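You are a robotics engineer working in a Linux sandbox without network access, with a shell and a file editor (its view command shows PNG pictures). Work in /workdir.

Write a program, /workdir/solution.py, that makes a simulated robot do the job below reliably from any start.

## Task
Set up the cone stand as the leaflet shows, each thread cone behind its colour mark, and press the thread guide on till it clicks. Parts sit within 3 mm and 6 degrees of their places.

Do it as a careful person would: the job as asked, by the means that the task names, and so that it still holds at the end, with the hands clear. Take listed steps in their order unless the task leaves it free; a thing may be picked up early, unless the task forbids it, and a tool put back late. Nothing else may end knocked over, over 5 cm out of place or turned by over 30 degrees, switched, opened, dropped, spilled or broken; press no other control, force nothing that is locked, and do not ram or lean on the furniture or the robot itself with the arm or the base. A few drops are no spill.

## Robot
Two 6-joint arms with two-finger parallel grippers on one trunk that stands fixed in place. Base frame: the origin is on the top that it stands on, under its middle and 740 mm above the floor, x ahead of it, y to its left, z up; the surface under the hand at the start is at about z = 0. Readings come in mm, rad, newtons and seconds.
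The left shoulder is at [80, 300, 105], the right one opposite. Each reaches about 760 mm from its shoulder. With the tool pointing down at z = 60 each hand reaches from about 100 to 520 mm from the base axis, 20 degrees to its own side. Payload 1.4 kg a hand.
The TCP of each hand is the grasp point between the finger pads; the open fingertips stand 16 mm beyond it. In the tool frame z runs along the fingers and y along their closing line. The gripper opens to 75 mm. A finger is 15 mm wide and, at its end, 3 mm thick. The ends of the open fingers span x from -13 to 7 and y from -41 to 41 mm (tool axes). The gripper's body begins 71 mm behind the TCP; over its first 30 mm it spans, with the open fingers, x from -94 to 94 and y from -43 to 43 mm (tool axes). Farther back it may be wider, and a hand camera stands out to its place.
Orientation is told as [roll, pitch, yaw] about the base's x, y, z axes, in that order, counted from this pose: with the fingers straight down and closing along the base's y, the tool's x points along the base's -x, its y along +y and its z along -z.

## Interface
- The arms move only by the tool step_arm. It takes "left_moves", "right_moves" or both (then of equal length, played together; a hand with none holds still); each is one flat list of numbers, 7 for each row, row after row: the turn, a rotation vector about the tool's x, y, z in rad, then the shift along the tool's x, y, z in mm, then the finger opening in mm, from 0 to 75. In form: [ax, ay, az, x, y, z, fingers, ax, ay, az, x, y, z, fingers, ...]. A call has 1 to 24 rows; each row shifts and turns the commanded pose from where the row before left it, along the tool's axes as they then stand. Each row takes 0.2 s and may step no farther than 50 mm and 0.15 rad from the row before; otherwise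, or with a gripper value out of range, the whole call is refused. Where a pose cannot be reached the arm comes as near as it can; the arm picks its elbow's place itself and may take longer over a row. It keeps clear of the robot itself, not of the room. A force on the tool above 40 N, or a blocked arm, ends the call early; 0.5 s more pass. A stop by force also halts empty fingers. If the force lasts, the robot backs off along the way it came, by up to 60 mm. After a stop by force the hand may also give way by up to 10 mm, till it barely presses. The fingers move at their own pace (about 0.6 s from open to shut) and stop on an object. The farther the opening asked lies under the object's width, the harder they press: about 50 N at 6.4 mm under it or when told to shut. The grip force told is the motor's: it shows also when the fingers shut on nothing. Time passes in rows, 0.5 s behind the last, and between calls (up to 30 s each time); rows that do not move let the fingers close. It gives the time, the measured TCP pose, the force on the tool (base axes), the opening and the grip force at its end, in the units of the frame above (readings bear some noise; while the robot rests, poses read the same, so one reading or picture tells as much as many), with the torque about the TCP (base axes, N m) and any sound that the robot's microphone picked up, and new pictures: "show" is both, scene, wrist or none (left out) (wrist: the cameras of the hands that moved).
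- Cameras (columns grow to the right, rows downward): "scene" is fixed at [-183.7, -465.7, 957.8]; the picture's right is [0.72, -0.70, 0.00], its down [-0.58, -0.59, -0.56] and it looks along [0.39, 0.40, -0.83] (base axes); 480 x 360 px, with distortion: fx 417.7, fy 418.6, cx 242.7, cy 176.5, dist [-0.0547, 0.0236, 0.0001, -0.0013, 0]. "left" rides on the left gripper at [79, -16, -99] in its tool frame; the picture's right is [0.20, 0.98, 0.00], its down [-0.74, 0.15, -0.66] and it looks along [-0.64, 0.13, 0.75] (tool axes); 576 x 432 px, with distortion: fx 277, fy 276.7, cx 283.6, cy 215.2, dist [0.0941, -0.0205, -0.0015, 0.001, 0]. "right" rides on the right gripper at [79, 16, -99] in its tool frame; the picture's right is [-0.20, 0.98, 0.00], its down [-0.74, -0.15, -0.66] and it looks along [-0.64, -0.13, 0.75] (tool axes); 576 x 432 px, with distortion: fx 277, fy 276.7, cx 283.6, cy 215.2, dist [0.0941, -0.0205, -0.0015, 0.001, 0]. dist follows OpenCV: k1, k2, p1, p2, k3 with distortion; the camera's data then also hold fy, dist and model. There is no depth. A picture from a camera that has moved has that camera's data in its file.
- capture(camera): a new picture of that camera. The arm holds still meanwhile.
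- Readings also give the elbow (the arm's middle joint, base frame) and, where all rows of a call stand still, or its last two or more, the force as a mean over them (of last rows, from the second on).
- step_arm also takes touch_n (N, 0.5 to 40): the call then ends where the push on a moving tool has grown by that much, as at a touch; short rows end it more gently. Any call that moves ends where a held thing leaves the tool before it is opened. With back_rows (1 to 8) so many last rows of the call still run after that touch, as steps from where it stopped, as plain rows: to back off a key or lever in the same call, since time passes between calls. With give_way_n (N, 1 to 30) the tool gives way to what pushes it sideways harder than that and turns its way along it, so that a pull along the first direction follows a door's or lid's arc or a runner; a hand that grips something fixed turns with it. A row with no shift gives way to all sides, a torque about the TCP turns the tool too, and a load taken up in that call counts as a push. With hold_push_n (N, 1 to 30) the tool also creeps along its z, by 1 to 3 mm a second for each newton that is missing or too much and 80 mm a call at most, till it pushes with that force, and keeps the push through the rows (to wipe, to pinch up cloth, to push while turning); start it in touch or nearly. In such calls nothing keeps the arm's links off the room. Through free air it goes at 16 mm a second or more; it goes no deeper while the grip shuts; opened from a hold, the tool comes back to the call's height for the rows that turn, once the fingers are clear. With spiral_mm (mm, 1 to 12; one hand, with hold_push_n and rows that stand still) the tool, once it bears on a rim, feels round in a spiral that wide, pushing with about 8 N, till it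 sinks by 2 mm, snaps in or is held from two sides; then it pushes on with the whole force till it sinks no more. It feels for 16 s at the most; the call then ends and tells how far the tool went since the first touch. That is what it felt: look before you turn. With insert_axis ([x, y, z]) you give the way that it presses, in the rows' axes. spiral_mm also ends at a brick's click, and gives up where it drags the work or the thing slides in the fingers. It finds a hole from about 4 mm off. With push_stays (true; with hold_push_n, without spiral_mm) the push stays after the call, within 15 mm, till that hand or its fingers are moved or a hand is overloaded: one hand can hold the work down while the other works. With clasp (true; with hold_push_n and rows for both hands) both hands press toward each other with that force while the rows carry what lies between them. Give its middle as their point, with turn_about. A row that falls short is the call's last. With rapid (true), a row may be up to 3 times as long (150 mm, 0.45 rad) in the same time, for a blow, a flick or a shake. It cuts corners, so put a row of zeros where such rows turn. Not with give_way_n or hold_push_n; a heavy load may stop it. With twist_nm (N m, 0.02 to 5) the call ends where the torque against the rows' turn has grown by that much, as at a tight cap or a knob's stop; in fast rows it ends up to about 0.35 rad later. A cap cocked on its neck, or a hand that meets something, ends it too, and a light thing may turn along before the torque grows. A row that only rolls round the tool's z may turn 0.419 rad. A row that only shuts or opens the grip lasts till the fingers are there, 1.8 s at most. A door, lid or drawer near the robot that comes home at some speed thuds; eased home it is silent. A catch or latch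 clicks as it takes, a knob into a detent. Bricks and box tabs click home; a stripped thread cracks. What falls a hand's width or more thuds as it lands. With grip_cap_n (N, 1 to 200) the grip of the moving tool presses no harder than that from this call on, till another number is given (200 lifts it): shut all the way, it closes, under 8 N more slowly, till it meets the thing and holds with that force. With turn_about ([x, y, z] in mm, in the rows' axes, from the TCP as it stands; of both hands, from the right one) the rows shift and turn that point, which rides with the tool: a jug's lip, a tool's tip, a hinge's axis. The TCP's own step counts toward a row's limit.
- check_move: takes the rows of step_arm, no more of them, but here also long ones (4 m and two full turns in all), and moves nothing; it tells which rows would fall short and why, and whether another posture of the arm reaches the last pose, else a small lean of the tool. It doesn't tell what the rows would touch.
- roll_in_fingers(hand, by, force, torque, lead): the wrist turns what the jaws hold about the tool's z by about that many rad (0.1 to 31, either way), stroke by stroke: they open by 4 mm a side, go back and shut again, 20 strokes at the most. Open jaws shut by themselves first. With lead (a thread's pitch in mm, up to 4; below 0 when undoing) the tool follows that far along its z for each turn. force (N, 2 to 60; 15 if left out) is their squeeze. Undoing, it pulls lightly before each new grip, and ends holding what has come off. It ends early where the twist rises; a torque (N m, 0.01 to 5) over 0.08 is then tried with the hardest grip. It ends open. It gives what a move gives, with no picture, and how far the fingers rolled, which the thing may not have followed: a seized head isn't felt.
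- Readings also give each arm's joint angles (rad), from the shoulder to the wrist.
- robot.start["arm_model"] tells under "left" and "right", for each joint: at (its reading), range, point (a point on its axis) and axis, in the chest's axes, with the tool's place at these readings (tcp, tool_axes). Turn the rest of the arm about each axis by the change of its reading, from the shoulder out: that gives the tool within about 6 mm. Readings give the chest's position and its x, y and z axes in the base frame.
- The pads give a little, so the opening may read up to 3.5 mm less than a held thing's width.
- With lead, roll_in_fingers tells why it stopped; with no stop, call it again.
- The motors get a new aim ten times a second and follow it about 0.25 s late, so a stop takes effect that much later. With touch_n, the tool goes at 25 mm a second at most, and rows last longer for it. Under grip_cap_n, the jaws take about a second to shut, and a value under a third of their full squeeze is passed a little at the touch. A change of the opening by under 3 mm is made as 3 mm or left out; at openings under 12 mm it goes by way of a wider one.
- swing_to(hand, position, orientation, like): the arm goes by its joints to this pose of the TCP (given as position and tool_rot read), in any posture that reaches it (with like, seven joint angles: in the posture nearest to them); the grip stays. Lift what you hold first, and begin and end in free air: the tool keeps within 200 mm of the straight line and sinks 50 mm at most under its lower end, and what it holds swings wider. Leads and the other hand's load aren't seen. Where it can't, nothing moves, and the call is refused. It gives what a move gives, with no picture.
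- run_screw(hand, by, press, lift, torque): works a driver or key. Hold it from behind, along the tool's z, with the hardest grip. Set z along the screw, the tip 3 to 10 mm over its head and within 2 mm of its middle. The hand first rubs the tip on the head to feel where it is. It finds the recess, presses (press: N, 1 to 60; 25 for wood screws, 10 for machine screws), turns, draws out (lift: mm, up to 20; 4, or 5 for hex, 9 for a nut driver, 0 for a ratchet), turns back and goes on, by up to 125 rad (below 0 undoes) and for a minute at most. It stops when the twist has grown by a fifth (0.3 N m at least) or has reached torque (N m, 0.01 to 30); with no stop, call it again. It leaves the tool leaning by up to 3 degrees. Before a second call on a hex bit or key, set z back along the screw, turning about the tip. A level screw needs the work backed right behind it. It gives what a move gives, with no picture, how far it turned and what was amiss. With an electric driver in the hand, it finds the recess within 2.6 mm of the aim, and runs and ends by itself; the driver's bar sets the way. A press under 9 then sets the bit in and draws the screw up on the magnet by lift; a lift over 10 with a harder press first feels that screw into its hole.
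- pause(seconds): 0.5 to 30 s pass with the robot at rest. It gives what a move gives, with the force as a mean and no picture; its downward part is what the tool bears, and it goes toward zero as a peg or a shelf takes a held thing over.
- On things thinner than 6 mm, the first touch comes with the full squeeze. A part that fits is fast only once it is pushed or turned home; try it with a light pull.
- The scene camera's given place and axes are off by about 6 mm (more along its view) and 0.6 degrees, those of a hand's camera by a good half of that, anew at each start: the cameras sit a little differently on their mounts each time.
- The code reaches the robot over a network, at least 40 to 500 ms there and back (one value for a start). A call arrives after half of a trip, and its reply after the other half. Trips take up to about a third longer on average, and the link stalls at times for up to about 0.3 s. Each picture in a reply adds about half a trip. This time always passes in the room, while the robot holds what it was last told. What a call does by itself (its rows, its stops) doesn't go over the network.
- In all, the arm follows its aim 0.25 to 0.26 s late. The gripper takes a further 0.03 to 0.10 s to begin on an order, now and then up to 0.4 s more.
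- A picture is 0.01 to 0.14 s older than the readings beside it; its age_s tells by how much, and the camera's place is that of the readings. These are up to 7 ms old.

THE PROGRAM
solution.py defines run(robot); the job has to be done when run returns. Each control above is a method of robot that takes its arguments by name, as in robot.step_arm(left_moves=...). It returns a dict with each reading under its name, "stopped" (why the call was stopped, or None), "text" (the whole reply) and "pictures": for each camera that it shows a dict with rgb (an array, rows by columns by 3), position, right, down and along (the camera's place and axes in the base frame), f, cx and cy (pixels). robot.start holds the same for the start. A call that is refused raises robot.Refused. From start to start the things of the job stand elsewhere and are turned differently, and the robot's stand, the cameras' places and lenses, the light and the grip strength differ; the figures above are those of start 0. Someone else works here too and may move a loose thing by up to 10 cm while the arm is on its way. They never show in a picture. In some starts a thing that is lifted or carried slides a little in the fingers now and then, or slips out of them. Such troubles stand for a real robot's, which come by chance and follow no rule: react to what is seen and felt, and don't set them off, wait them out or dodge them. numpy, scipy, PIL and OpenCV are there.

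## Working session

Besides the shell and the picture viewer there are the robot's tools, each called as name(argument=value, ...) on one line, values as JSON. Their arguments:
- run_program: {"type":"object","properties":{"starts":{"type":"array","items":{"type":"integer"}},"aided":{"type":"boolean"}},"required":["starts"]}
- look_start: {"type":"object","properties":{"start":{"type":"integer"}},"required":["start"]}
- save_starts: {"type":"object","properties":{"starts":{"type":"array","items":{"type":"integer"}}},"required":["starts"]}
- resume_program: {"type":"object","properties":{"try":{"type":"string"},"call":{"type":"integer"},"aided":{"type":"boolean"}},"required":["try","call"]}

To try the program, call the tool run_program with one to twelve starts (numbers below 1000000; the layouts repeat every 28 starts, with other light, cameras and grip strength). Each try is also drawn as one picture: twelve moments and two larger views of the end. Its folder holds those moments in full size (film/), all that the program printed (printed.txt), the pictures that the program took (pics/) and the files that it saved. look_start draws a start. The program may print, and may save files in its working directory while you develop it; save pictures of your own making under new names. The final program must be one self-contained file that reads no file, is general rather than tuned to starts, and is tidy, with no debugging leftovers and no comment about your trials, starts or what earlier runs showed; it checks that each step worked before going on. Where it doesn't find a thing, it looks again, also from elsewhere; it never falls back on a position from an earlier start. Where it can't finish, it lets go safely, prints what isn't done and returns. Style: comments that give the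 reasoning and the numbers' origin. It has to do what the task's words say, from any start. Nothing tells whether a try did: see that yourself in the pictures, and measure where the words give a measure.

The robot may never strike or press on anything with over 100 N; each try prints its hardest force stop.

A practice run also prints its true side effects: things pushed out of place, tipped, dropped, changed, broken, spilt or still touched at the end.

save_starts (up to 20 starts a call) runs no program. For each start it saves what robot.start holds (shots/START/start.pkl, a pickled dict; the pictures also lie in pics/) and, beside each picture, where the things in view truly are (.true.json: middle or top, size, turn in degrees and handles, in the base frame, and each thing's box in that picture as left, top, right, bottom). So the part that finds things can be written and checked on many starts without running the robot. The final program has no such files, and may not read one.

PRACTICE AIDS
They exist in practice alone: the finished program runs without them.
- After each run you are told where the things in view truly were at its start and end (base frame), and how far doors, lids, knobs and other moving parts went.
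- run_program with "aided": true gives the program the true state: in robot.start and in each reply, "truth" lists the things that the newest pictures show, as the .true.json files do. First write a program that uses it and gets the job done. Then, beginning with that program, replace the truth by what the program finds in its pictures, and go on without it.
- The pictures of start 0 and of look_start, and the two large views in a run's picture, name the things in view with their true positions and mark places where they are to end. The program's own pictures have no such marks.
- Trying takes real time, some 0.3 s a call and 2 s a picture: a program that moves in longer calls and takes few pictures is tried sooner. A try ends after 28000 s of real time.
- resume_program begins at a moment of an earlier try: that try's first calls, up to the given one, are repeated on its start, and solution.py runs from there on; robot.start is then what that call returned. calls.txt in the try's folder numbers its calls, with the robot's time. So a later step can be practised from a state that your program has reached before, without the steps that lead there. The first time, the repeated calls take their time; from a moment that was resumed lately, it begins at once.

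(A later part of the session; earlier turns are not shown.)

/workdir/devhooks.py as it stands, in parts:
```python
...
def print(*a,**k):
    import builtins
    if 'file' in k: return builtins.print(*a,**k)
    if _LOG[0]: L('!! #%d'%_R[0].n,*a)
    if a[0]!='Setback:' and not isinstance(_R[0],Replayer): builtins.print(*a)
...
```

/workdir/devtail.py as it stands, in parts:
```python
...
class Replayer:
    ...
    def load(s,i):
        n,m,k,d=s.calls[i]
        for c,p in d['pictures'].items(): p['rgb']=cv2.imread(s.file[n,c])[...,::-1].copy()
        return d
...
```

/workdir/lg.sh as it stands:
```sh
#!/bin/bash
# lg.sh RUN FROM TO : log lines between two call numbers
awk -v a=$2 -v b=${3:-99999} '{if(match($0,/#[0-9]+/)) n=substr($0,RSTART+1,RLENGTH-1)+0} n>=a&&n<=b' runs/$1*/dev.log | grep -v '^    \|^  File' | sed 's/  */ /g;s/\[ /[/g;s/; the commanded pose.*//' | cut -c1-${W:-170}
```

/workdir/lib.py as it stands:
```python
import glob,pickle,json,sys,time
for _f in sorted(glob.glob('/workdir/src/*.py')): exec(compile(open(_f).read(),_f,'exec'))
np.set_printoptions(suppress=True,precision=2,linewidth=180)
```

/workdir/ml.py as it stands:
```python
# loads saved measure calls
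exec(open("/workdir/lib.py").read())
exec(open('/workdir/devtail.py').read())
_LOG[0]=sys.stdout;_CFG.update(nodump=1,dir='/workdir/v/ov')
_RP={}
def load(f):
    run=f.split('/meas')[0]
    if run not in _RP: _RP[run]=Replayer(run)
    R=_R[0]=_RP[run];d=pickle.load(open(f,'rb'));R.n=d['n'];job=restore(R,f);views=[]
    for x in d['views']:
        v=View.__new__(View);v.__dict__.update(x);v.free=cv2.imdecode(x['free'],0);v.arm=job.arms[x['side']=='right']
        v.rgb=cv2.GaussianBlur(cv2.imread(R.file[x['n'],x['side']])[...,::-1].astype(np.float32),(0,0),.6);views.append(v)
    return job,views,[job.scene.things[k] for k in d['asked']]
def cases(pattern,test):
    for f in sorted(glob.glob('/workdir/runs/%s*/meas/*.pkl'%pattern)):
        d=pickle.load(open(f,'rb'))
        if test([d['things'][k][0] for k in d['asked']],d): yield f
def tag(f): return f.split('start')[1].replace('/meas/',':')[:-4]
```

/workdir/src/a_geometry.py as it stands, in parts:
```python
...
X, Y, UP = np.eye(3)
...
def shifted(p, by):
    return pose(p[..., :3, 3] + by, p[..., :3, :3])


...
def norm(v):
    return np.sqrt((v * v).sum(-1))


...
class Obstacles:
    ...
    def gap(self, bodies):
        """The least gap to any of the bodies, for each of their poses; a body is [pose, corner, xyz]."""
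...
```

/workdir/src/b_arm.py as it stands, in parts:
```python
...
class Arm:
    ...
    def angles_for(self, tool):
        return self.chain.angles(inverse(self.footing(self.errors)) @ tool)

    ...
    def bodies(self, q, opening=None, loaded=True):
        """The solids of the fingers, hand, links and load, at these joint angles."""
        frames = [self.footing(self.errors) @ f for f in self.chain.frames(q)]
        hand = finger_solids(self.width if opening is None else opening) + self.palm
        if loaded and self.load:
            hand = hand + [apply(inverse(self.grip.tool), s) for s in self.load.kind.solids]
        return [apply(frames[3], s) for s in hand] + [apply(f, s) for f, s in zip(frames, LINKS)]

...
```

```bash
cd /workdir && ./lg.sh 024_start4 180 200; ./lg.sh 024_start6 195 212;  ./lg.sh 024_start9 85 100
```

```text
 see #183 v2 base d[-2. -1.4 -0.6] 0.3deg s0.94 n374 | pad d[-0.6 0.6 0.6] 0.5deg s0.87 n69 rel [-134.2 1.4 110. ] [0.3 -0.2] 
 appr #185 short 0.0 miss [-0.5 -0.1 -0.2] [0. -0.1 0. ] F [0.1, -0.1, 0.1]
 see #187 v2 base d[0.3 -0.3 0. ] 0.0deg s0.93 n353 | pad d[0.1 -0.1 -0.2] 0.1deg s0.90 n65 rel [-132. 0.3 96.1] [-0.2 -0.1] 
 appr #190 short 0.0 miss [-0.2 -0.1 -2. ] [0.2 0.1 0.2] F [0.2, -0.2, 0.5]
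 sink #191 10.8 of 15.0 F [1.0, -1.3, 1.6]
 see #193 v2 base d[1.2 1.3 0.1] 0.2deg s0.93 n333 | pad d[-0.2 0.2 0.2] 0.1deg s0.81 n61 rel [-130.9 0.6 73.9] [-0.5 -0.1] 
 sink #195 53.3 of 64.9 F [-0.2, 0.8, 4.5]
!! #195 Setback: the felt pad sticks on its way down
 see #199 v1 pad d[0. 0.9 3.1] 0.6deg s0.97 n50 at [272.4 -24.7 98.7] 
 watcher True 0.7s
 see #196 v2 base d[-1.5 -0.7 -0.3] 0.2deg s0.95 n298 | pad d[-0.6 1. 1.3] 0.6deg s0.94 n57 rel [-133.8 1.2 109.7] [0.8 -0.3] 
 appr #198 short 0.0 miss [-0.3 -0.2 0.5] [0. 0. -0.1] F [0.4, -2.1, 0.0]
 see #200 v2 base d[0.5 0.5 0.5] 0.2deg s0.96 n294 | pad d[-0.3 0.2 0.2] 0.4deg s0.92 n64 rel [-131.9 -0.7 96.9] [0.4 0.2] 
 appr #204 short 0.0 miss [-0.4 0.3 -0.4] [-0.1 -0.1 -0. ] F [-1.7, 2.5, -2.5]
 sink #205 12.2 of 16.6 F [0.5, -1.7, 0.9]
 see #207 v2 base d[-0.3 0.3 -0.3] 0.1deg s0.98 n294 | pad d[-0.2 0. 0.2] 0.7deg s0.77 n55 rel [-132. -0.4 74.3] [-0.6 0.4] 
 sink #208 49.2 of 65.3 F [-1.3, 0.9, 5.5]
!! #208 Setback: the felt pad sticks on its way down
 see #212 v1 pad d[0.5 -0.2 0.3] 2.7deg s0.92 n48 at [243.8 -30. 89.7] 
 watcher True 0.5s
 see #86 v2 base d[-0.4 0.6 -0.3] 0.2deg s0.97 n589 | pad d[-0.6 -0.4 0.7] 0.7deg s0.92 n77 rel [132.6 -0.5 111.1] [-0.5 0.2] 
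 appr #89 short 0.0 miss [-0.3 -0.3 -0.1] [-0. -0.1 -0. ] F [1.0, 0.8, 0.3]
 see #91 v2 base d[-0.1 -0.2 -0.1] 0.0deg s0.96 n578 | pad d[0. 0. -0.1] 0.1deg s0.92 n75 rel [133. -0.7 96.7] [0.1 0. ] 
 appr #94 short 0.0 miss [-0. 0.2 -0.4] [-0.2 0.3 0. ] F [0.0, 0.2, -0.5]
 sink #95 14.8 of 16.6 F [1.0, 0.8, 1.3]
 see #97 v2 base d[-0.9 -0.4 -0.3] 0.1deg s0.96 n579 | pad d[-0. -0. 0.1] 0.1deg s0.85 n69 rel [131.6 0.4 71.8] [0.3 0. ] 
 #98 r 16r [238.8 -248. 69.5] F [0.6, 0.5, -0.5] w 49.0 4.6 {'touch_n': 10.0} right hand out of reach, approached as far as the arm can: row 7 (row 7: the arm would meet 
 sink #98 22.2 of 62.8 F [0.6, 0.5, -0.5]
!! #98 Setback: the felt pad sticks on its way down
```

```bash
cd /workdir && cat > calls.py <<'E'
# calls.py RUN FROM TO : the moves between two calls
import pickle,sys,glob,numpy as np
np.set_printoptions(suppress=True,precision=1,linewidth=200)
f=open(glob.glob('/workdir/runs/'+sys.argv[1]+'/calls.pkl')[0],'rb')
try:
    while 1:
        n,m,k,d=pickle.load(f)
        if int(sys.argv[2])<=n<=int(sys.argv[3]) and m=='step_arm':
            h='left' if 'left_moves' in k else 'right';r=np.reshape(k[h+'_moves'],(-1,7))
            print(n,h[0],'%dr'%len(r),'%.1fmm'%np.linalg.norm(r[:,3:6].sum(0)),np.array(d[h+'_position']),np.degrees(d[h+'_tool_rot']).round(0),'F',d[h+'_force'],'w',d[h+'_opening'],d[h+'_gripper_force'],(d['stopped'] or '')[:60],d.get('heard',''))
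except EOFError: pass
E
python3 calls.py 024_start4 188 197; python3 calls.py 024_start6 203 209; python3 calls.py 024_start9 93 99
```

```text
188 l 3r 6.6mm [275.4 -35.9 117.5] [ -1. -28. -58.] F [-0.3, -0.1, -0.3] w 47.8 4.2  
189 l 2r 5.0mm [276.  -36.1 112.5] [ -1. -28. -58.] F [-0.6, -1.1, 0.8] w 47.8 4.9  
190 l 1r 1.3mm [276.7 -35.4 110.1] [ -1. -28. -58.] F [0.2, -0.2, 0.5] w 47.8 4.8  
191 l 4r 15.1mm [277.4 -35.9  99.4] [ -1. -28. -58.] F [1.0, -1.3, 1.6] w 47.8 4.8  
194 l 17r 65.2mm [276.8 -38.4  61.1] [ -1. -28. -58.] F [-1.2, 0.3, -2.0] w 47.8 4.5 stopped in row 15 (left hand): the force on the tool changed 
195 l 7r 27.1mm [276.1 -39.2  45.7] [ -1. -28. -59.] F [-0.2, 0.8, 4.5] w 47.8 3.9  
196 l 3r 0.0mm [276.9 -38.7  46. ] [ -1. -28. -59.] F [-0.4, -0.4, 2.1] w 47.8 4.8  
197 l 18r 87.3mm [276.9 -35.6 121.2] [ -1. -27. -59.] F [-1.1, 2.0, -2.1] w 47.8 4.8  
203 l 1r 0.7mm [245.9 -33.  103.5] [ -2. -14. -61.] F [0.7, -0.9, 0.2] w 48.4 4.3  
204 l 1r 1.1mm [245.6 -33.4 104. ] [ -2. -14. -61.] F [-1.7, 2.5, -2.5] w 48.4 4.0  
205 l 5r 16.6mm [245.4 -33.8  91.8] [ -3. -15. -61.] F [0.5, -1.7, 0.9] w 48.4 3.7  
208 l 17r 65.4mm [244.7 -35.4  42.1] [ -3. -16. -61.] F [-1.3, 0.9, 5.5] w 48.1 3.2  
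209 l 3r 0.0mm [245.  -35.5  39.9] [ -3. -15. -61.] F [-0.9, 1.6, 5.2] w 48.4 4.0  
93 r 2r 4.7mm [ 238.5 -248.8  106.7] [ -5. -15.  57.] F [0.8, 0.1, 0.0] w 49.0 4.9  
94 r 1r 1.0mm [ 238.8 -249.4  106.6] [ -5. -15.  57.] F [0.0, 0.2, -0.5] w 49.0 4.3  
95 r 5r 16.6mm [ 238.8 -248.3   91.9] [ -5. -15.  57.] F [1.0, 0.8, 1.3] w 49.0 4.5  
98 r 16r 63.1mm [ 238.8 -248.    69.5] [ -5. -15.  57.] F [0.6, 0.5, -0.5] w 49.0 4.6  
99 l 3r 0.0mm [ 149.5 -170.3  189.6] [-27. -26.   5.] F [-0.3, 1.5, -0.5] w 75.1 0.0  
```

```bash
cd /workdir && cat > oor.py <<'E'
import pickle,sys,glob,numpy as np
np.set_printoptions(suppress=True,precision=2,linewidth=200)
for g in sorted(glob.glob('/workdir/runs/'+sys.argv[1]+'*/calls.pkl')):
  f=open(g,'rb')
  try:
    while 1:
        n,m,k,d=pickle.load(f)
        if m=='step_arm' and 'out of reach' in d['text']:
            h='left' if 'left_moves' in k else 'right';t=d['text'];i=t.index('out of reach')
            print(g.split('/')[-2],n,h[0],np.array(d[h+'_position']),np.degrees(d[h+'_tool_rot']).round(0),np.array(d[h+'_joint angles']),t[i+48:].split('\n')[0][:150])
  except EOFError: pass
E
python3 oor.py 02
```

```text
023_start0 50 l [180.3 291.3 124.3] [-13. -18.   5.] [-0.25 -0.72  0.    2.29  1.29  1.3  -0.15] row 8 (row 8: the arm would meet the robot's body; short by 2.0 mm and 0.105 rad)
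023_start0 806 l [145.2 390.6 101.4] [-22.  -1.  63.] [-1.26 -0.41  0.    2.29  1.31  1.2  -0.17] row 13 (row 13: the arm would meet the robot's body; short by 7.0 mm and 0.122 rad)
023_start0 817 r [ 159.8 -333.   112.3] [ 2. -7. -8.] [-0.33 -0.59  0.    2.28  1.35  1.51 -0.19] row 12 (row 12: the arm would meet the robot's body; short by 2.0 mm and 0.07 rad)
023_start0 930 l [162.6 363.2  96.7] [-4. -8. 37.] [-0.65 -0.56  0.    2.33  1.24  1.5  -0.01] row 15 (row 15: the arm would meet the robot's body; short by 2.0 mm and 0.052 rad)
024_start0 136 r [  52.5 -139.7  383.7] [ 71. -57.  10.] [ 1.42 -1.    0.    1.79  0.96  1.51  0.54] row 13 (row 13: the arm can't take that pose from this posture; short by 9.0 mm and 0.035 rad)
024_start0 137 r [  53.5 -139.8  383.5] [ 71. -57.  10.] [ 1.42 -1.    0.    1.79  0.96  1.52  0.53] row 1 (row 1: the arm can't take that pose from this posture; short by 7.0 mm and 0.07 rad)
024_start0 514 r [ 176.5 -201.5  107.1] [  3. -19.  42.] [ 0.64 -0.61  0.    2.31  1.12  1.49 -0.09] row 14 (row 14: the arm would meet the robot's body; short by 3.0 mm and 0.0 rad)
024_start4 550 r [ 190.4 -263.8  317. ] [-54. -40.  94.] [ 1.08 -1.    0.    1.81  1.31  2.07 -0.48] row 4 (row 4: the arm can't take that pose from this posture; short by 17.0 mm and 0.087 rad)
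024_start4 565 r [ 174.1 -272.9  307.6] [-52. -19. 116.] [ 1.27 -1.    0.    1.75  1.53  2.02 -0.81] row 10 (row 10: joint 4 at its end (1 is at the shoulder); short by 3.0 mm and 0.087 rad)
024_start4 566 r [ 169.7 -270.9  305. ] [-53. -12. 127.] [ 1.26 -1.06  0.    1.78  1.52  1.94 -1.04] row 3 (row 3: joint 4 at its end (1 is at the shoulder); short by 2.0 mm and 0.105 rad)
024_start4 567 r [ 124.1 -250.7  256.9] [-53.   7. 149.] [ 0.61 -1.32  0.    2.02  1.53  1.31 -1.92] row 6 (row 6: joint 4 at its end (1 is at the shoulder); short by 10.0 mm and 0.035 rad)
024_start4 571 r [ 124.3 -251.3  252.6] [-52.   7. 150.] [ 0.65 -1.32  0.    2.04  1.53  1.33 -1.91] row 2 (row 2: joint 4 at its end (1 is at the shoulder); short by 3.0 mm and 0.017 rad)
024_start4 572 r [ 124.3 -251.2  252.4] [-52.   7. 151.] [ 0.67 -1.32  0.    2.04  1.53  1.33 -1.9 ] row 1 (row 1: joint 4 at its end (1 is at the shoulder); short by 9.0 mm and 0.087 rad)
024_start4 576 r [ 124.7 -250.8  248.8] [-51.   7. 152.] [ 0.72 -1.32  0.    2.05  1.53  1.36 -1.9 ] row 2 (row 2: joint 4 at its end (1 is at the shoulder); short by 4.0 mm and 0.017 rad)
024_start4 577 r [ 124.5 -250.6  248. ] [-51.   7. 153.] [ 0.72 -1.32  0.    2.05  1.53  1.36 -1.91] row 1 (row 1: joint 4 at its end (1 is at the shoulder); short by 9.0 mm and 0.087 rad)
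024_start4 584 r [ 123.6 -249.4  246.8] [-51.   8. 155.] [ 0.77 -1.32  0.    2.05  1.53  1.37 -1.91] row 2 (row 2: joint 4 at its end (1 is at the shoulder); short by 4.0 mm and 0.035 rad)
024_start4 585 r [ 120.6 -246.4  244.2] [-51.   9. 160.] [ 0.85 -1.34  0.    2.07  1.53  1.38 -1.92] row 2 (row 2: joint 4 at its end (1 is at the shoulder); short by 7.0 mm and 0.087 rad)
024_start4 586 r [ 117.3 -244.9  243. ] [-51.  10. 162.] [ 0.87 -1.36  0.    2.08  1.53  1.38 -1.95] row 1 (row 1: joint 4 at its end (1 is at the shoulder); short by 6.0 mm and 0.035 rad)
024_start4 587 r [ 115.7 -243.9  243.1] [-51.  11. 163.] [ 0.86 -1.36  0.    2.08  1.53  1.36 -1.97] row 1 (row 1: joint 4 at its end (1 is at the shoulder); short by 6.0 mm and 0.035 rad)
024_start4 589 r [ 115.5 -242.9  241.8] [-51.  11. 164.] [ 0.9  -1.36  0.    2.08  1.53  1.38 -1.96] row 2 (row 2: joint 4 at its end (1 is at the shoulder); short by 4.0 mm and 0.035 rad)
024_start4 590 r [ 115.3 -242.6  239.2] [-51.  11. 167.] [ 0.96 -1.37  0.    2.09  1.53  1.4  -1.96] row 1 (row 1: joint 4 at its end (1 is at the shoulder); short by 4.0 mm and 0.035 rad)
024_start4 591 r [ 115.4 -243.1  237.4] [-50.  12. 167.] [ 0.98 -1.38  0.    2.1   1.53  1.41 -1.96] row 1 (row 1: joint 4 at its end (1 is at the shoulder); short by 7.0 mm and 0.052 rad)
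024_start4 593 r [ 115.1 -241.7  236.7] [-50.  13. 170.] [ 1.03 -1.38  0.    2.1   1.53  1.43 -1.97] row 3 (row 3: joint 4 at its end (1 is at the shoulder); short by 3.0 mm and 0.035 rad)
024_start4 594 r [ 114.2 -241.3  234.5] [-50.  13. 171.] [ 1.06 -1.39  0.    2.12  1.53  1.44 -1.98] row 1 (row 1: joint 4 at its end (1 is at the shoulder); short by 7.0 mm and 0.07 rad)
024_start4 595 r [ 112.1 -240.7  233.5] [-50.  13. 171.] [ 1.04 -1.4   0.    2.12  1.53  1.42 -1.98] row 1 (row 1: joint 4 at its end (1 is at the shoulder); short by 13.0 mm and 0.07 rad)
024_start4 597 r [ 112.  -240.4  232. ] [-50.  13. 172.] [ 1.06 -1.4   0.    2.12  1.53  1.43 -1.98] row 2 (row 2: joint 4 at its end (1 is at the shoulder); short by 3.0 mm and 0.017 rad)
024_start4 598 r [ 113.9 -241.   231.2] [-49.  14. 173.] [ 1.12 -1.4   0.    2.13  1.53  1.46 -1.97] row 1 (row 1: joint 4 at its end (1 is at the shoulder); short by 8.0 mm and 0.035 rad)
024_start4 599 r [ 130.  -246.   225.8] [-48.  16. 175.] [ 1.36 -1.41  0.    2.15  1.54  1.66 -1.87] row 2 (row 2: joint 4 at its end (1 is at the shoulder); short by 12.0 mm and 0.035 rad)
024_start4 602 r [ 129.3 -244.9  225.9] [-48.  16. 176.] [ 1.36 -1.41  0.    2.15  1.53  1.66 -1.87] row 1 (row 1: joint 4 at its end (1 is at the shoulder); short by 3.0 mm and 0.035 rad)
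024_start4 603 r [ 128.3 -244.1  224.9] [-48.  17. 176.] [ 1.33 -1.41  0.    2.15  1.53  1.64 -1.9 ] row 1 (row 1: joint 4 at its end (1 is at the shoulder); short by 10.0 mm and 0.07 rad)
024_start4 615 r [ 128.1 -242.9  224. ] [-47.  17. 176.] [ 1.33 -1.41  0.    2.16  1.53  1.64 -1.91] row 2 (row 2: joint 4 at its end (1 is at the shoulder); short by 5.0 mm and 0.052 rad)
024_start4 616 r [ 127.3 -242.2  223.2] [-47.  17. 177.] [ 1.33 -1.41  0.    2.16  1.53  1.63 -1.92] row 1 (row 1: joint 4 at its end (1 is at the shoulder); short by 10.0 mm and 0.07 rad)
024_start4 620 r [ 127.  -241.3  222.7] [-47.  17. 177.] [ 1.33 -1.41  0.    2.16  1.53  1.63 -1.92] row 1 (row 1: joint 4 at its end (1 is at the shoulder); short by 3.0 mm and 0.035 rad)
024_start4 621 r [ 125.8 -239.8  221. ] [-46.  17. 178.] [ 1.33 -1.41  0.    2.17  1.53  1.62 -1.94] row 1 (row 1: joint 4 at its end (1 is at the shoulder); short by 10.0 mm and 0.07 rad)
024_start4 628 r [ 125.2 -239.3  220.5] [-46.  18. 179.] [ 1.32 -1.41  0.    2.17  1.53  1.62 -1.95] row 1 (row 1: joint 4 at its end (1 is at the shoulder); short by 3.0 mm and 0.035 rad)
024_start4 629 r [ 124.8 -238.8  220. ] [-46.  18. 179.] [ 1.33 -1.41  0.    2.17  1.53  1.61 -1.95] row 1 (row 1: joint 4 at its end (1 is at the shoulder); short by 10.0 mm and 0.07 rad)
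024_start4 633 r [ 124.5 -237.8  218.2] [-45.  18. 180.] [ 1.33 -1.41  0.    2.18  1.53  1.61 -1.96] row 1 (row 1: joint 4 at its end (1 is at the shoulder); short by 4.0 mm and 0.035 rad)
024_start4 634 r [ 123.9 -237.5  217.8] [ -45.   18. -180.] [ 1.33 -1.41  0.    2.18  1.53  1.61 -1.97] row 1 (row 1: joint 4 at its end (1 is at the shoulder); short by 10.0 mm and 0.07 rad)
024_start4 638 r [ 123.6 -236.8  216.9] [ -45.   18. -180.] [ 1.31 -1.41  0.    2.19  1.53  1.6  -1.98] row 1 (row 1: joint 4 at its end (1 is at the shoulder); short by 4.0 mm and 0.035 rad)
024_start4 639 r [ 122.9 -236.1  216.3] [ -45.   18. -179.] [ 1.33 -1.41  0.    2.19  1.53  1.6  -1.98] row 1 (row 1: joint 4 at its end (1 is at the shoulder); short by 10.0 mm and 0.07 rad)
024_start4 645 r [ 121.1 -232.4  211.4] [ -43.   18. -177.] [ 1.36 -1.4   0.    2.2   1.53  1.6  -1.97] row 6 (row 6: joint 4, 6 at its end (1 is at the shoulder); short by 3.0 mm and 0.035 rad)
024_start4 646 r [ 121.6 -232.1  209. ] [ -43.   17. -177.] [ 1.34 -1.4   0.    2.21  1.53  1.59 -1.98] row 1 (row 1: joint 4, 6 at its end (1 is at the shoulder); short by 3.0 mm and 0.07 rad)
024_start4 649 r [ 122.3 -231.1  204.9] [ -42.   18. -175.] [ 1.4  -1.41  0.    2.22  1.53  1.62 -1.98] row 1 (row 1: joint 4, 6 at its end (1 is at the shoulder); short by 4.0 mm and 0.035 rad)
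024_start4 650 r [ 122.1 -230.2  204.5] [ -42.   19. -174.] [ 1.42 -1.41  0.    2.22  1.53  1.63 -1.98] row 1 (row 1: joint 4, 6 at its end (1 is at the shoulder); short by 4.0 mm and 0.07 rad)
024_start4 651 r [ 121.8 -229.7  203.7] [ -42.   19. -174.] [ 1.43 -1.41  0.    2.23  1.53  1.63 -1.98] row 1 (row 1: joint 4, 6 at its end (1 is at the shoulder); short by 10.0 mm and 0.07 rad)
024_start4 653 r [ 120.7 -227.9  203.6] [ -42.   19. -172.] [ 1.46 -1.41  0.    2.23  1.53  1.64 -1.98] row 2 (row 2: joint 4, 6 at its end (1 is at the shoulder); short by 4.0 mm and 0.035 rad)
024_start4 654 r [ 119.6 -225.3  201.9] [ -41.   20. -170.] [ 1.51 -1.41  0.    2.24  1.53  1.66 -1.98] row 1 (row 1: joint 4, 6 at its end (1 is at the shoulder); short by 4.0 mm and 0.052 rad)
024_start4 655 r [ 119.  -224.4  201.8] [ -41.   20. -169.] [ 1.53 -1.41  0.    2.24  1.53  1.67 -1.98] row 1 (row 1: joint 4, 6 at its end (1 is at the shoulder); short by 9.0 mm and 0.07 rad)
024_start4 657 r [ 115.4 -219.9  200.6] [ -40.   20. -165.] [ 1.59 -1.4   0.    2.24  1.53  1.67 -1.98] row 5 (row 5: joint 4, 6 at its end (1 is at the shoulder); short by 4.0 mm and 0.035 rad)
024_start4 658 r [ 115.  -218.9  200.2] [ -40.   20. -164.] [ 1.61 -1.4   0.    2.24  1.53  1.68 -1.98] row 1 (row 1: joint 4, 6 at its end (1 is at the shoulder); short by 4.0 mm and 0.052 rad)
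024_start4 659 r [ 116.  -218.2  198.5] [ -39.   21. -164.] [ 1.63 -1.4   0.    2.25  1.53  1.7  -1.98] row 1 (row 1: joint 4, 6 at its end (1 is at the shoulder); short by 6.0 mm and 0.035 rad)
024_start4 662 r [ 110.9 -214.3  195.2] [ -39.   21. -160.] [ 1.68 -1.4   0.    2.26  1.53  1.69 -1.98] row 6 (row 6: joint 4, 6 at its end (1 is at the shoulder); short by 3.0 mm and 0.035 rad)
024_start4 663 r [ 109.9 -213.7  194. ] [ -38.   20. -160.] [ 1.68 -1.39  0.    2.26  1.53  1.69 -1.98] row 1 (row 1: joint 4, 6 at its end (1 is at the shoulder); short by 4.0 mm and 0.07 rad)
024_start4 664 r [ 110.4 -214.   192.8] [ -38.   20. -160.] [ 1.68 -1.39  0.    2.27  1.53  1.69 -1.98] row 1 (row 1: joint 4, 6 at its end (1 is at the shoulder); short by 10.0 mm and 0.07 rad)
024_start4 666 r [ 113.3 -207.1  188.1] [ -39.   17. -167.] [ 1.55 -1.37  0.    2.3   1.47  1.64 -1.96] row 3 (row 3: joint 6 at its end (1 is at the shoulder); short by 6.0 mm and 0.052 rad)
024_start4 667 r [ 113.3 -205.3  188. ] [ -39.   18. -165.] [ 1.59 -1.36  0.    2.3   1.47  1.66 -1.96] row 1 (row 1: joint 6 at its end (1 is at the shoulder); short by 4.0 mm and 0.035 rad)
024_start4 668 r [ 113.6 -204.9  186.6] [ -39.   18. -166.] [ 1.56 -1.37  0.    2.31  1.46  1.64 -1.96] row 1 (row 1: joint 6 at its end (1 is at the shoulder); short by 5.0 mm and 0.035 rad)
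024_start4 670 r [ 116.7 -198.7  183.3] [ -40.   16. -170.] [ 1.48 -1.35  0.    2.33  1.42  1.61 -1.94] row 3 (row 3: joint 6 at its end (1 is at the shoulder); short by 7.0 mm and 0.052 rad)
024_start4 671 r [ 117.2 -198.1  182.2] [ -40.   16. -170.] [ 1.48 -1.35  0.    2.34  1.42  1.61 -1.94] row 1 (row 1: joint 6 at its end (1 is at the shoulder); short by 4.0 mm and 0.035 rad)
024_start4 673 r [ 119.  -196.7  180.8] [ -40.   15. -173.] [ 1.42 -1.33  0.    2.34  1.4   1.58 -1.95] row 1 (row 1: joint 6 at its end (1 is at the shoulder); short by 3.0 mm and 0.017 rad)
024_start4 674 r [ 118.9 -196.3  180.9] [ -40.   15. -173.] [ 1.42 -1.33  0.    2.34  1.4   1.58 -1.94] row 1 (row 1: joint 6 at its end (1 is at the shoulder); short by 5.0 mm and 0.035 rad)
024_start4 675 r [ 120.3 -192.3  180.7] [ -40.   14. -174.] [ 1.36 -1.32  0.    2.35  1.38  1.55 -1.97] row 3 (row 3: joint 6 at its end (1 is at the shoulder); short by 4.0 mm and 0.017 rad)
024_start9 98 r [ 238.8 -248.    69.5] [ -5. -15.  57.] [ 0.34 -0.45  0.    2.38  0.94  1.48 -0.62] row 7 (row 7: the arm would meet the other arm; short by 4.0 mm and 0.0 rad)
024_start9 649 r [ 207.5 -293.8  338.5] [-55.   9. 115.] [ 0.9  -0.94  0.    1.75  1.45  2.02 -1.41] row 24 (row 24: joint 4 at its end (1 is at the shoulder); short by 4.0 mm and 0.017 rad)
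024_start9 655 r [ 174.7 -254.5  230. ] [-46. -12. 119.] [ 1.43 -1.09  0.    2.09  1.47  2.08 -0.74] row 14 (row 14: joint 4 at its end (1 is at the shoulder); short by 5.0 mm and 0.035 rad)
```

```bash
cd /workdir && W=200 ./lg.sh 024_start6 585 721 | grep -v '^ appr\|^ watcher'; python3 - <<'E'
exec(open('ml.py').read())
job,v,t=load('/workdir/runs/024_start9/meas/097.pkl');l,r=job.arms
q=r.angles_for(shifted(r.tool,-22*UP))[None]
print([[round(float(Obstacles([b[0]]).gap([c])[0])) for c in r.bodies(q,loaded=False)] for b in l.bodies(l.q[None])])
E
```

```text
 see #585 v3 base d[-0.2 0.9 0.5] 0.2deg s0.89 n845 | mast d[-0.1 0.4 0.7] 0.1deg s0.81 n177 rel [-2.2 1. 53.2] [0.8 0.1] 
 sink #588 19.5 of 18.0 F [3.0, -3.3, 1.2]
 see #590 v2 base d[0.9 -0.1 0. ] 0.1deg s0.92 n499 | mast d[0.3 -0.4 -0. ] 0.1deg s0.83 n100 rel [-0.1 -0.5 23.5] [0.1 -0.1] 
 sink #591 11.5 of 14.5 F [1.1, -2.0, 0.7]
 see #595 v2 base d[1.6 0.3 0.3] 0.1deg s0.91 n485 | mast d[1.1 0.1 -1.4] 0.2deg s0.85 n139 rel [0.2 -0.5 10.3] [0. -0.1] 
== #595 1337s thread guide [343. -190. -4.] -> [0. 0. 190.] right cost 1.4 tilt 18 0.1s
 see #602 v1 guide d[1.3 -4.8 2.8] 1.8deg s0.55 n61 at [344.6 -194.5 -1.5] 
 grip #607 3.8 55.1
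 see #609 v1 guide d[-1.2 -3.5 -5.9] 8.6deg s0.43 n39 at [341.7 -198. 37. ] FAIL SLIPFIT
!! #609 Setback: the thread guide is not where it was
 see #612 v1 guide d[3.7 1.5 4.7] 5.8deg s0.44 n42 at [346.7 -193. 47.6] FAIL SLIPFIT
 sink #619 6.8 of 15.5 F [0.8, 2.5, 0.9]
 set down #621 [421. 257. 31.]
stock #640 5 views 0s missing []
== #640 1463s thread guide [443. 241. -9.] -> [0. 0. 190.] right cost 3.1 tilt 51 0.4s
 see #644 v1 guide d[-1.8 -1.9 0.1] 5.6deg s0.37 n31 at [441.6 239.1 -8.5] FAIL
!! #644 Setback: the thread guide is not where it was
stock #666 5 views 0s missing []
== #666 1541s thread guide [438. 238. -7.] -> [0. 0. 190.] left cost 4.3 tilt 7 RELAY [404. -26. 32.] 2.5s
 see #671 v1 guide d[-1.4 -0.4 -0.2] 1.2deg s0.43 n37 at [437. 237.7 -7.5] FAIL
!! #671 Setback: the thread guide is not where it was
stock #689 5 views 0s missing []
== #689 1607s thread guide [438. 240. -5.] -> [0. 0. 190.] right cost 4.3 tilt 50 2.6s
 see #693 v1 guide d[-1.4 -2.3 0.7] 1.3deg s0.45 n38 at [436.8 237.9 -4.5] FAIL
!! #693 Setback: the thread guide is not where it was
stock #714 5 views 0s missing []
== #714 1684s thread guide [436. 238. -2.] -> [0. 0. 190.] left cost 4.4 tilt 26 RELAY [408. -53. 33.] 4.8s
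 see #721 v1 guide d[-1.4 -1.8 0.7] 4.1deg s0.26 n20 at [434.2 236.4 -0.8] FAIL
!! #721 Setback: the thread guide is not where it was
limit reached
real 2921 s cpu 143 s calls 721
!! #97 [[45, 45, 45, 45, 45, 45, 45, 45, 45, 45, 45], [45, 45, 45, 45, 45, 45, 45, 45, 45, 45, 45], [45, 45, 45, 45, 43, 45, 45, 45, 45, 45, 34], [45, 45, 45, 45, 45, 45, 45, 45, 45, 42, 33], [45, 45, 45, 45, 45, 42, 45, 45, 45, 32, 26], [45, 45, 45, 45, 45, 45, 45, 45, 45, 45, 45], [45, 45, 45, 45, 45, 45, 45, 45, 45, 45, 45], [45, 45, 45, 45, 45, 45, 45, 45, 45, 45, 45], [45, 45, 45, 45, 45, 45, 45, 45, 45, 45, 45], [45, 45, 45, 45, 45, 45, 45, 45, 45, 45, 45], [45, 45, 45, 45, 45, 45, 45, 45, 45, 28, 31]]
```

```bash
cd /workdir && cat ovm.py; python3 ovm.py 3 0.55 024_start6:602 024_start6:609 024_start6:612 024_start6:644 024_start6:671 024_start6:721
```

```text
import cv2,numpy as np,sys,glob
# ovm.py cols scale RUN:N[:view[:x0,y0,x1,y1]] ...
ims=[]
for a in sys.argv[3:]:
    p=a.split(':');f=glob.glob('runs/%s*/ov/%03d_*'%(p[0],int(p[1])));v=int(p[2]) if len(p)>2 else 0
    if f: im=cv2.imread(f[0])[:,1152*v:1152*(v+1)]
    else: im=cv2.resize(cv2.imread(glob.glob('runs/%s*/pics/%03d_*.png'%(p[0],int(p[1])))[0])[::-1,::-1],None,fx=2,fy=2)
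    if len(p)>3: x0,y0,x1,y1=[int(float(c)*s) for c,s in zip(p[3].split(','),(1152,864,1152,864))];im=im[y0:y1,x0:x1]
    k=float(sys.argv[2])*1152/im.shape[1];im=cv2.resize(im,None,fx=k,fy=k,interpolation=cv2.INTER_AREA);cv2.putText(im,a[4:22],(4,16),0,.5,(0,255,255),1);ims.append(im)
h=max(i.shape[0] for i in ims);w=max(i.shape[1] for i in ims);c=int(sys.argv[1]);W=np.zeros((h*((len(ims)+c-1)//c),w*c,3),np.uint8)
for j,i in enumerate(ims): W[j//c*h:j//c*h+i.shape[0],j%c*w:j%c*w+i.shape[1]]=i
cv2.imwrite('v/a.png',W)
```

View /workdir/v/a.png

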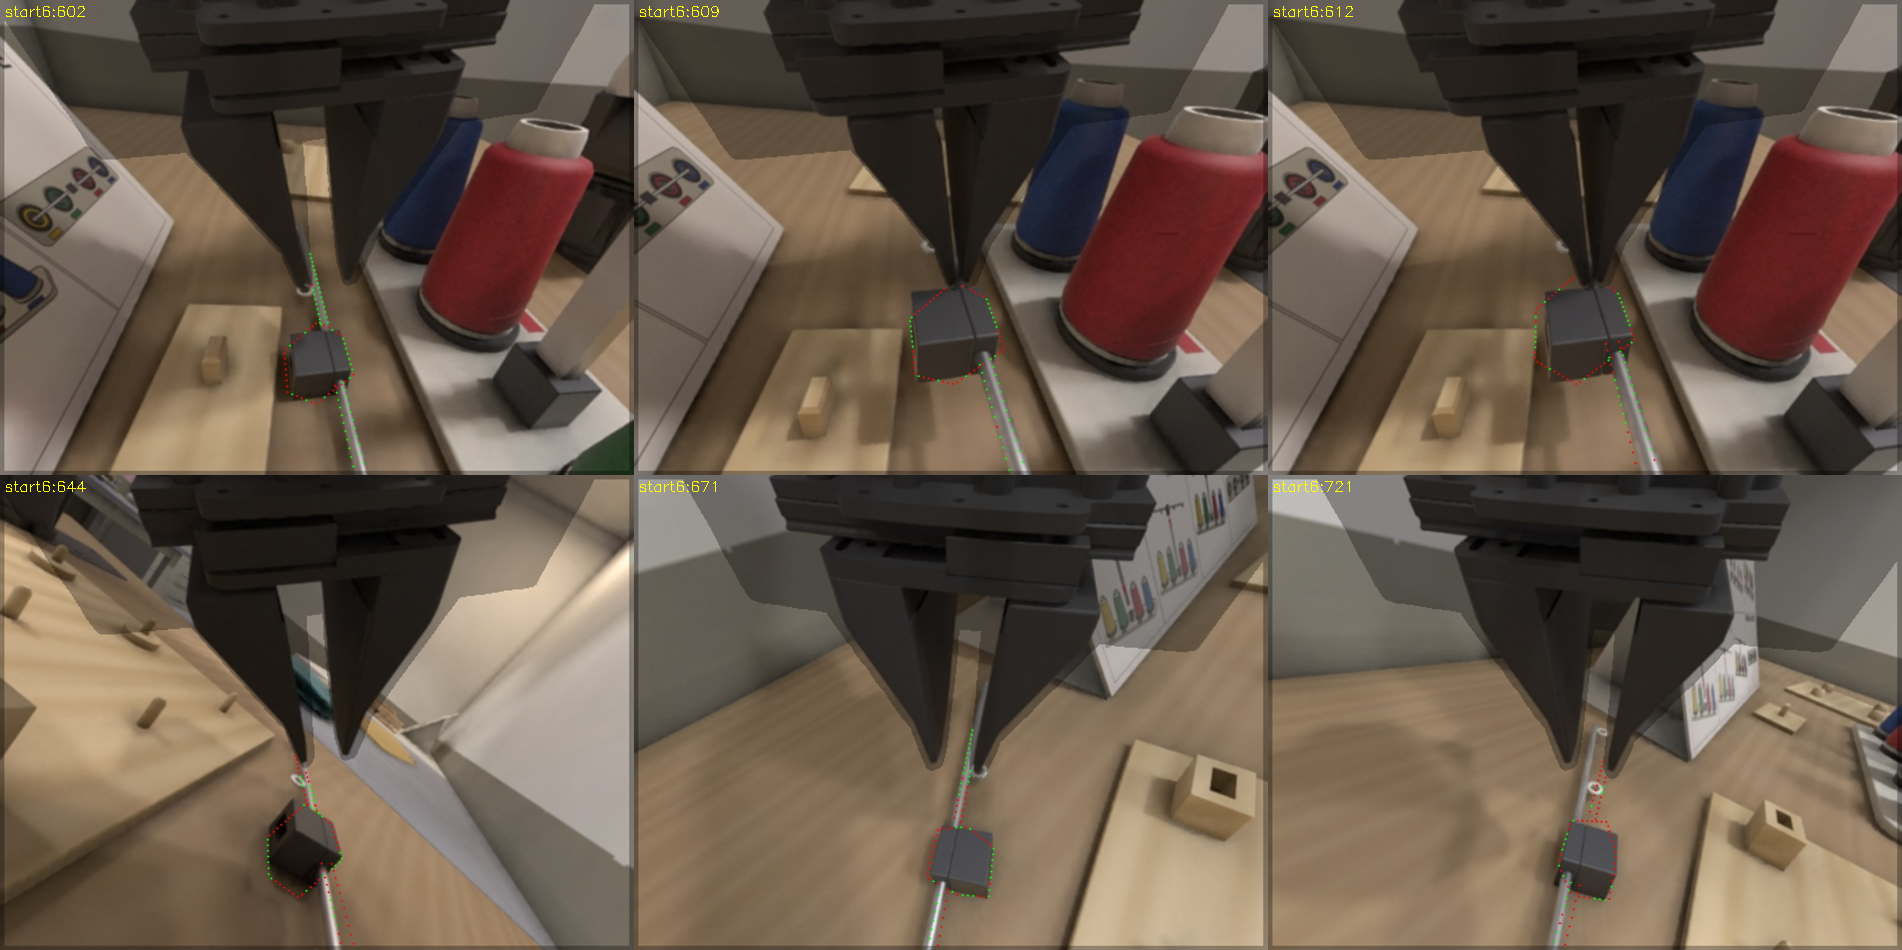

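```bash
cd /workdir && W=200 ./lg.sh 024_start4 525 760 | grep -v '^ appr\|^ watcher\|out of reach\|^stock'; W=200 ./lg.sh 024_start11 520 700 | grep -v '^ watcher\|out of reach\|^stock'
```

```text
 see #527 v2 base d[-0.2 -0.1 -0.5] 0.3deg s0.99 n205 | cone d[0.8 -0.4 -0.4] 0.3deg s0.86 n118 rel [132.4 0.3 20.1] [-0. -0.2] 
== #527 1233s mast [413. 96. 9.] -> [0. 0. 12.] left cost 0.9 tilt 40 0.1s
 see #533 v1 mast d[2.3 0.5 -1.1] 0.6deg s0.57 n55 at [415.7 96.1 7.5] 
 grip #538 7.4 43.2
 see #545 v2 base d[-1.2 -0.5 0.8] 0.1deg s0.93 n503 | mast d[0.3 0.3 1.5] 0.2deg s0.91 n124 rel [-2.8 3.3 61.2] [0.2 -0.5] 
 see #551 v3 base d[-0.1 0.4 0.6] 0.0deg s0.90 n545 | mast d[-0. 0.4 0.2] 0.1deg s0.92 n132 rel [-0.4 1.1 51.7] [0.4 -0.2] 
 sink #554 18.6 of 17.6 F [1.1, -2.4, 1.0]
 see #556 v2 base d[0.9 0.4 -0.3] 0.1deg s0.92 n233 | mast d[0.1 0.1 -0. ] 0.1deg s0.88 n38 rel [-0.1 -0.2 24.7] [0.1 -0.2] 
 sink #557 12.1 of 15.7 F [1.5, -2.0, 2.1]
 see #561 v2 base d[1.2 1.1 0.4] 0.1deg s0.90 n195 | mast d[0.9 1.1 -3.1] 0.3deg s0.87 n94 rel [-0.1 -0.3 8.5] [0.4 -0.2] 
== #561 1299s thread guide [394. -96. 8.] -> [0. 0. 190.] right cost 3.6 tilt 15 RELAY [168. -64. 33.] 1.8s
 see #568 v1 guide d[0. 0. 0.] 0.0deg s0.00 n0 at [393.8 -95.8 7.7] FAIL
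!! #568 Setback: the thread guide is not where it was
== #600 1376s thread guide [394. -94. 8.] -> [0. 0. 190.] left cost 3.8 tilt 26 RELAY [168. -113. 33.] 3.5s
 see #607 v1 guide d[-1.7 -0.5 0.3] 0.9deg s0.90 n70 at [391.9 -94.5 7.8] 
 grip #612 3.7 57.2
 see #614 v1 guide d[0.8 0.5 -0.5] 0.5deg s0.81 n58 at [392.8 -92.8 37.1] 
 way left none 0.0s
!! #616 Setback: no clear way for the left hand
 see #619 v1 guide d[0. -0. -0.] 0.1deg s0.84 n61 at [393. -93.2 37.3] 
 #623 l 7r [169.5 -37.2 82.4] F [0.5, -1.1, 0.9] w 0.0 33.7 stopped in row 7 (left hand): the held thing left the tool
!! #623 Setback: the left arm stopped in row 7 (left hand): the held thing left the tool
== #660 1489s thread guide [154. -6. -5.] -> [0. 0. 190.] right cost 3.8 tilt 16 RELAY [172. -4. 33.] 2.1s
 see #665 v1 guide d[2.6 2.4 1.8] 2.0deg s0.62 n37 at [156.5 -3.6 -3.4] 
 see #669 v1 guide d[0.3 -0.2 0.1] 2.7deg s0.58 n48 at [156.8 -3.9 -3.2] 
 see #672 v1 guide d[-1.2 0. -0.5] 0.6deg s0.67 n67 at [155.6 -3.8 -3.7] 
!! #681 Setback: the fingers met something before the thread guide
== #710 1630s thread guide [158. -4. -7.] -> [0. 0. 190.] left cost 4.4 tilt 6 RELAY [195. 112. 32.] 5.9s
 see #717 v1 guide d[3. -0.3 1.8] 4.7deg s0.43 n30 at [161.2 -4.5 -5.2] FAIL
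!! #717 Setback: the thread guide is not where it was
== #741 1732s thread guide [166. -8. -3.] -> [0. 0. 190.] right cost 6.5 tilt 19 RELAY [163. 201. 28.] 4.4s
 see #745 v1 guide d[1.5 4.5 2.8] 1.0deg s0.54 n51 at [167.7 -3.8 0.1] 
 grip #751 3.8 57.4
 see #753 v1 guide d[-0.4 -3.3 4.9] 5.6deg s0.41 n35 at [169.2 -6.7 51.1] SLIPFIT
 set down #758 [165. 204. 27.]
limit reached
real 3000 s cpu 171 s calls 758
 appr #524 short 0.0 miss [0.2 -0.7 -2.1] [0.3 0.2 0.1] F [0.8, -0.8, 1.3]
 sink #525 16.9 of 14.9 F [1.4, -1.4, 0.9]
 see #527 v2 base d[0.3 1.4 -0.1] 0.1deg s0.84 n403 | mast d[0.8 -2.6 0. ] 0.5deg s0.89 n78 rel [3.2 0.4 23.8] [-0.1 -0.1] 
 sink #528 11.4 of 14.8 F [2.4, -2.3, 4.0]
 see #532 v2 base d[1.2 -0.1 -0.3] 0.2deg s0.86 n393 | mast d[1.5 -0.4 -0.6] 0.3deg s0.87 n95 rel [0.3 0.2 11.7] [-0.2 -0.3] 
== #532 1317s thread guide [329. -139. -7.] -> [0. 0. 190.] right cost 5.0 tilt 32 RELAY [435. -351. 31.] 1.5s
 see #540 v1 guide d[-0.4 2.4 2.2] 2.6deg s0.34 n36 at [329.1 -136.6 -5.2] FAIL
!! #540 Setback: the thread guide is not where it was
== #564 1427s thread guide [338. -136. 2.] -> [0. 0. 190.] right cost 9.6 tilt 7 RELAY [427. -304. 20.] 24.8s
 see #567 v1 guide d[-0.5 -3. 1.6] 2.2deg s0.60 n55 at [337.9 -138.9 3.2] 
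 appr #571 short 0.0 miss [-0.7 0. -0.7] [0.1 0.2 -0.1] F [0.4, -0.2, 0.6]
 grip #572 3.9 58.9
 see #574 v1 guide d[0.6 -0.3 0.9] 2.9deg s0.46 n41 at [337.3 -138.8 46.3] SLIPFIT
 appr #578 short 0.0 miss [-0.4 0.3 0.9] [-0.1 -0. -0.1] F [-0.6, -0.7, 0.3]
 sink #579 10.0 of 18.9 F [-0.7, 0.9, 4.7]
 set down #581 [427. -304. 19.]
 see #582 v1 guide d[-1.2 0.7 -2.1] 3.8deg s0.62 n63 at [453. -330. 9.1] 
== #582 1498s thread guide [453. -330. 9.] -> [0. 0. 190.] right cost 3.2 tilt 31 0.4s
 see #586 v1 guide d[-0.7 -1.4 0.1] 2.2deg s0.73 n57 at [452.3 -331.4 9.2] 
 appr #592 short 0.0 miss [-0.9 0.3 1.1] [0.3 0.3 -0.1] F [-4.7, 0.8, 7.0]
 grip #593 3.8 59.2
 see #595 v1 guide d[0. -0.4 -2.3] 3.7deg s0.75 n58 at [450.8 -333. 39.8] 
 see #601 v2 base d[1. 0.2 0.6] 0.6deg s0.95 n229 | guide d[-0.1 0. 0.4] 0.6deg s0.68 n96 rel [-3.6 -1.2 230.5] [-0. -0.5] 
 appr #603 short 0.0 miss [0.5 -0.5 -0.1] [-0.1 0.2 0.2] F [-1.0, 0.1, -0.2]
 see #605 v2 base d[-0. 0.5 -0.3] 0.2deg s0.90 n216 | guide d[-0.2 0. -0.2] 1.2deg s0.73 n107 rel [-0.9 -1. 221.4] [0.5 1.2] 
 appr #607 short 0.0 miss [0.1 -0.5 0.3] [-0.2 -0.3 -0.2] F [0.1, 0.8, 1.5]
 sink #608 16.2 of 17.3 F [-0.2, 0.0, 0.2]
 see #610 v2 base d[-0.2 0.5 0.3] 0.3deg s0.87 n253 | guide d[-0. 0.1 -0. ] 0.7deg s0.78 n99 rel [0.7 -0.8 195.1] [-0.2 0.1] 
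 sink #611 3.8 of 8.1 F [-1.3, 2.2, 3.3]
 see #615 v2 base d[-1. 0.3 0.9] 0.2deg s0.88 n261 | guide d[-1.4 -0.8 1.5] 0.2deg s0.83 n140 rel [0.9 -0.9 190.6] [-0.1 -0.4] 
 see #621 v1 guide d[-0.1 -0.2 0.9] 1.1deg s0.79 n68 at [242.7 -166.3 192.4] 
 appr #625 short 0.0 miss [-0.8 0.3 1.5] [-0.1 0.2 0.2] F [0.0, -3.0, 0.6]
 sink #626 6.6 of 16.0 F [0.7, -0.3, 1.8]
 #632 l 3r [236.1 -172.4 251.9] F [0.9, -1.1, 2.3] w 0.0 22.8 stopped in row 3 (left hand): the arm was blocked (hand on something outside)
!! #632 Setback: the left arm stopped in row 3 (left hand): the arm was blocked (hand on something outside)
 see #662 v1 guide d[-0. 1.1 2.8] 0.6deg s0.88 n62 at [242.9 -165.8 193.3] 
 appr #666 short 0.0 miss [-0.2 0.2 1.1] [-0.1 -0.1 -0.1] F [1.2, -1.5, 1.2]
 sink #667 7.0 of 16.0 F [0.7, -1.1, 1.1]
 #675 l 3r [236.2 -169.4 251.1] F [0.3, -0.2, 1.7] w 0.0 32.1 stopped in row 3 (left hand): the arm was blocked (hand on something outside)
!! #675 Setback: the left arm stopped in row 3 (left hand): the arm was blocked (hand on something outside)
limit reached
real 3001 s cpu 171 s calls 684
```

```bash
cd /workdir && python3 calls.py 024_start11 622 634; python3 - <<'E'
import pickle
f=open('/workdir/runs/024_start11/calls.pkl','rb')
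while 1:
    n,m,k,d=pickle.load(f)
    if n in(626,632): print(n,d['left_joint angles'],d['left_elbow'],d['right_position'],d['right_elbow'],d['left_ft_torque'])
    if n==632: break
E
ls runs/024_start11/film; python3 ovm.py 3 0.5 024_start11:621 024_start11:574 024_start11:582
```

```text
622 l 3r 0.0mm [ 237.2 -164.2  301.8] [ -8. -52. -52.] F [0.6, 0.7, -0.1] w 0.0 22.9  
623 l 8r 26.7mm [ 236.  -165.5  273.7] [ -7. -52. -53.] F [1.6, -4.1, 3.6] w 0.0 23.0  
624 l 4r 12.6mm [ 235.6 -165.2  260.6] [ -7. -52. -53.] F [0.6, -2.5, 3.7] w 0.0 22.8  
625 l 3r 6.1mm [ 234.4 -165.3  253.8] [ -7. -52. -53.] F [0.0, -3.0, 0.6] w 0.0 22.8  
626 l 5r 15.9mm [ 235.3 -170.4  247.6] [ -8. -54. -52.] F [0.7, -0.3, 1.8] w 0.0 23.1  
627 l 3r 24.7mm [ 236.2 -168.4  246.2] [ -8. -54. -52.] F [1.0, -3.3, 5.8] w 0.0 22.4  
628 l 3r 24.2mm [ 233.8 -168.2  245. ] [ -8. -54. -52.] F [-1.3, 3.5, 4.1] w 0.0 22.9  
629 l 3r 23.6mm [ 233.6 -167.1  243.1] [ -8. -53. -52.] F [-0.7, 2.8, 8.4] w 0.0 22.9  
630 l 3r 23.0mm [ 231.9 -165.6  242. ] [ -8. -53. -52.] F [0.8, -0.5, 12.1] w 0.0 23.1  
631 l 3r 22.4mm [ 232.7 -165.1  240.6] [ -8. -52. -52.] F [-0.9, 1.1, 14.1] w 0.0 22.3  
632 l 3r 21.8mm [ 236.1 -172.4  251.9] [ -9. -55. -51.] F [0.9, -1.1, 2.3] w 0.0 22.8 stopped in row 3 (left hand): the arm was blocked (hand on s 
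633 l 3r 0.0mm [ 234.5 -168.   247.1] [ -8. -54. -51.] F [0.4, -1.8, 2.0] w 0.0 22.8  
634 l 7r 54.6mm [ 233.6 -164.4  294.1] [ -7. -52. -52.] F [-0.3, 2.1, -1.5] w 0.0 23.0  
626 [1.241, 0.265, 0.0, 1.288, 0.649, 1.702, 0.197] [89.1, 216.0, 360.1] [183.4, -447.1, 224.1] [-17.1, -210.9, 329.9] [-0.01, -0.01, -0.01]
632 [1.243, 0.253, 0.0, 1.307, 0.611, 1.709, 0.202] [88.0, 219.0, 361.1] [183.4, -447.1, 224.2] [-17.1, -210.9, 329.9] [-0.09, -0.02, 0.03]
00_0s.png
01_65s.png
02_131s.png
03_196s.png
04_301s.png
05_421s.png
06_585s.png
07_803s.png
08_1108s.png
09_1295s.png
10_1534s.png
11_1751s.png
```

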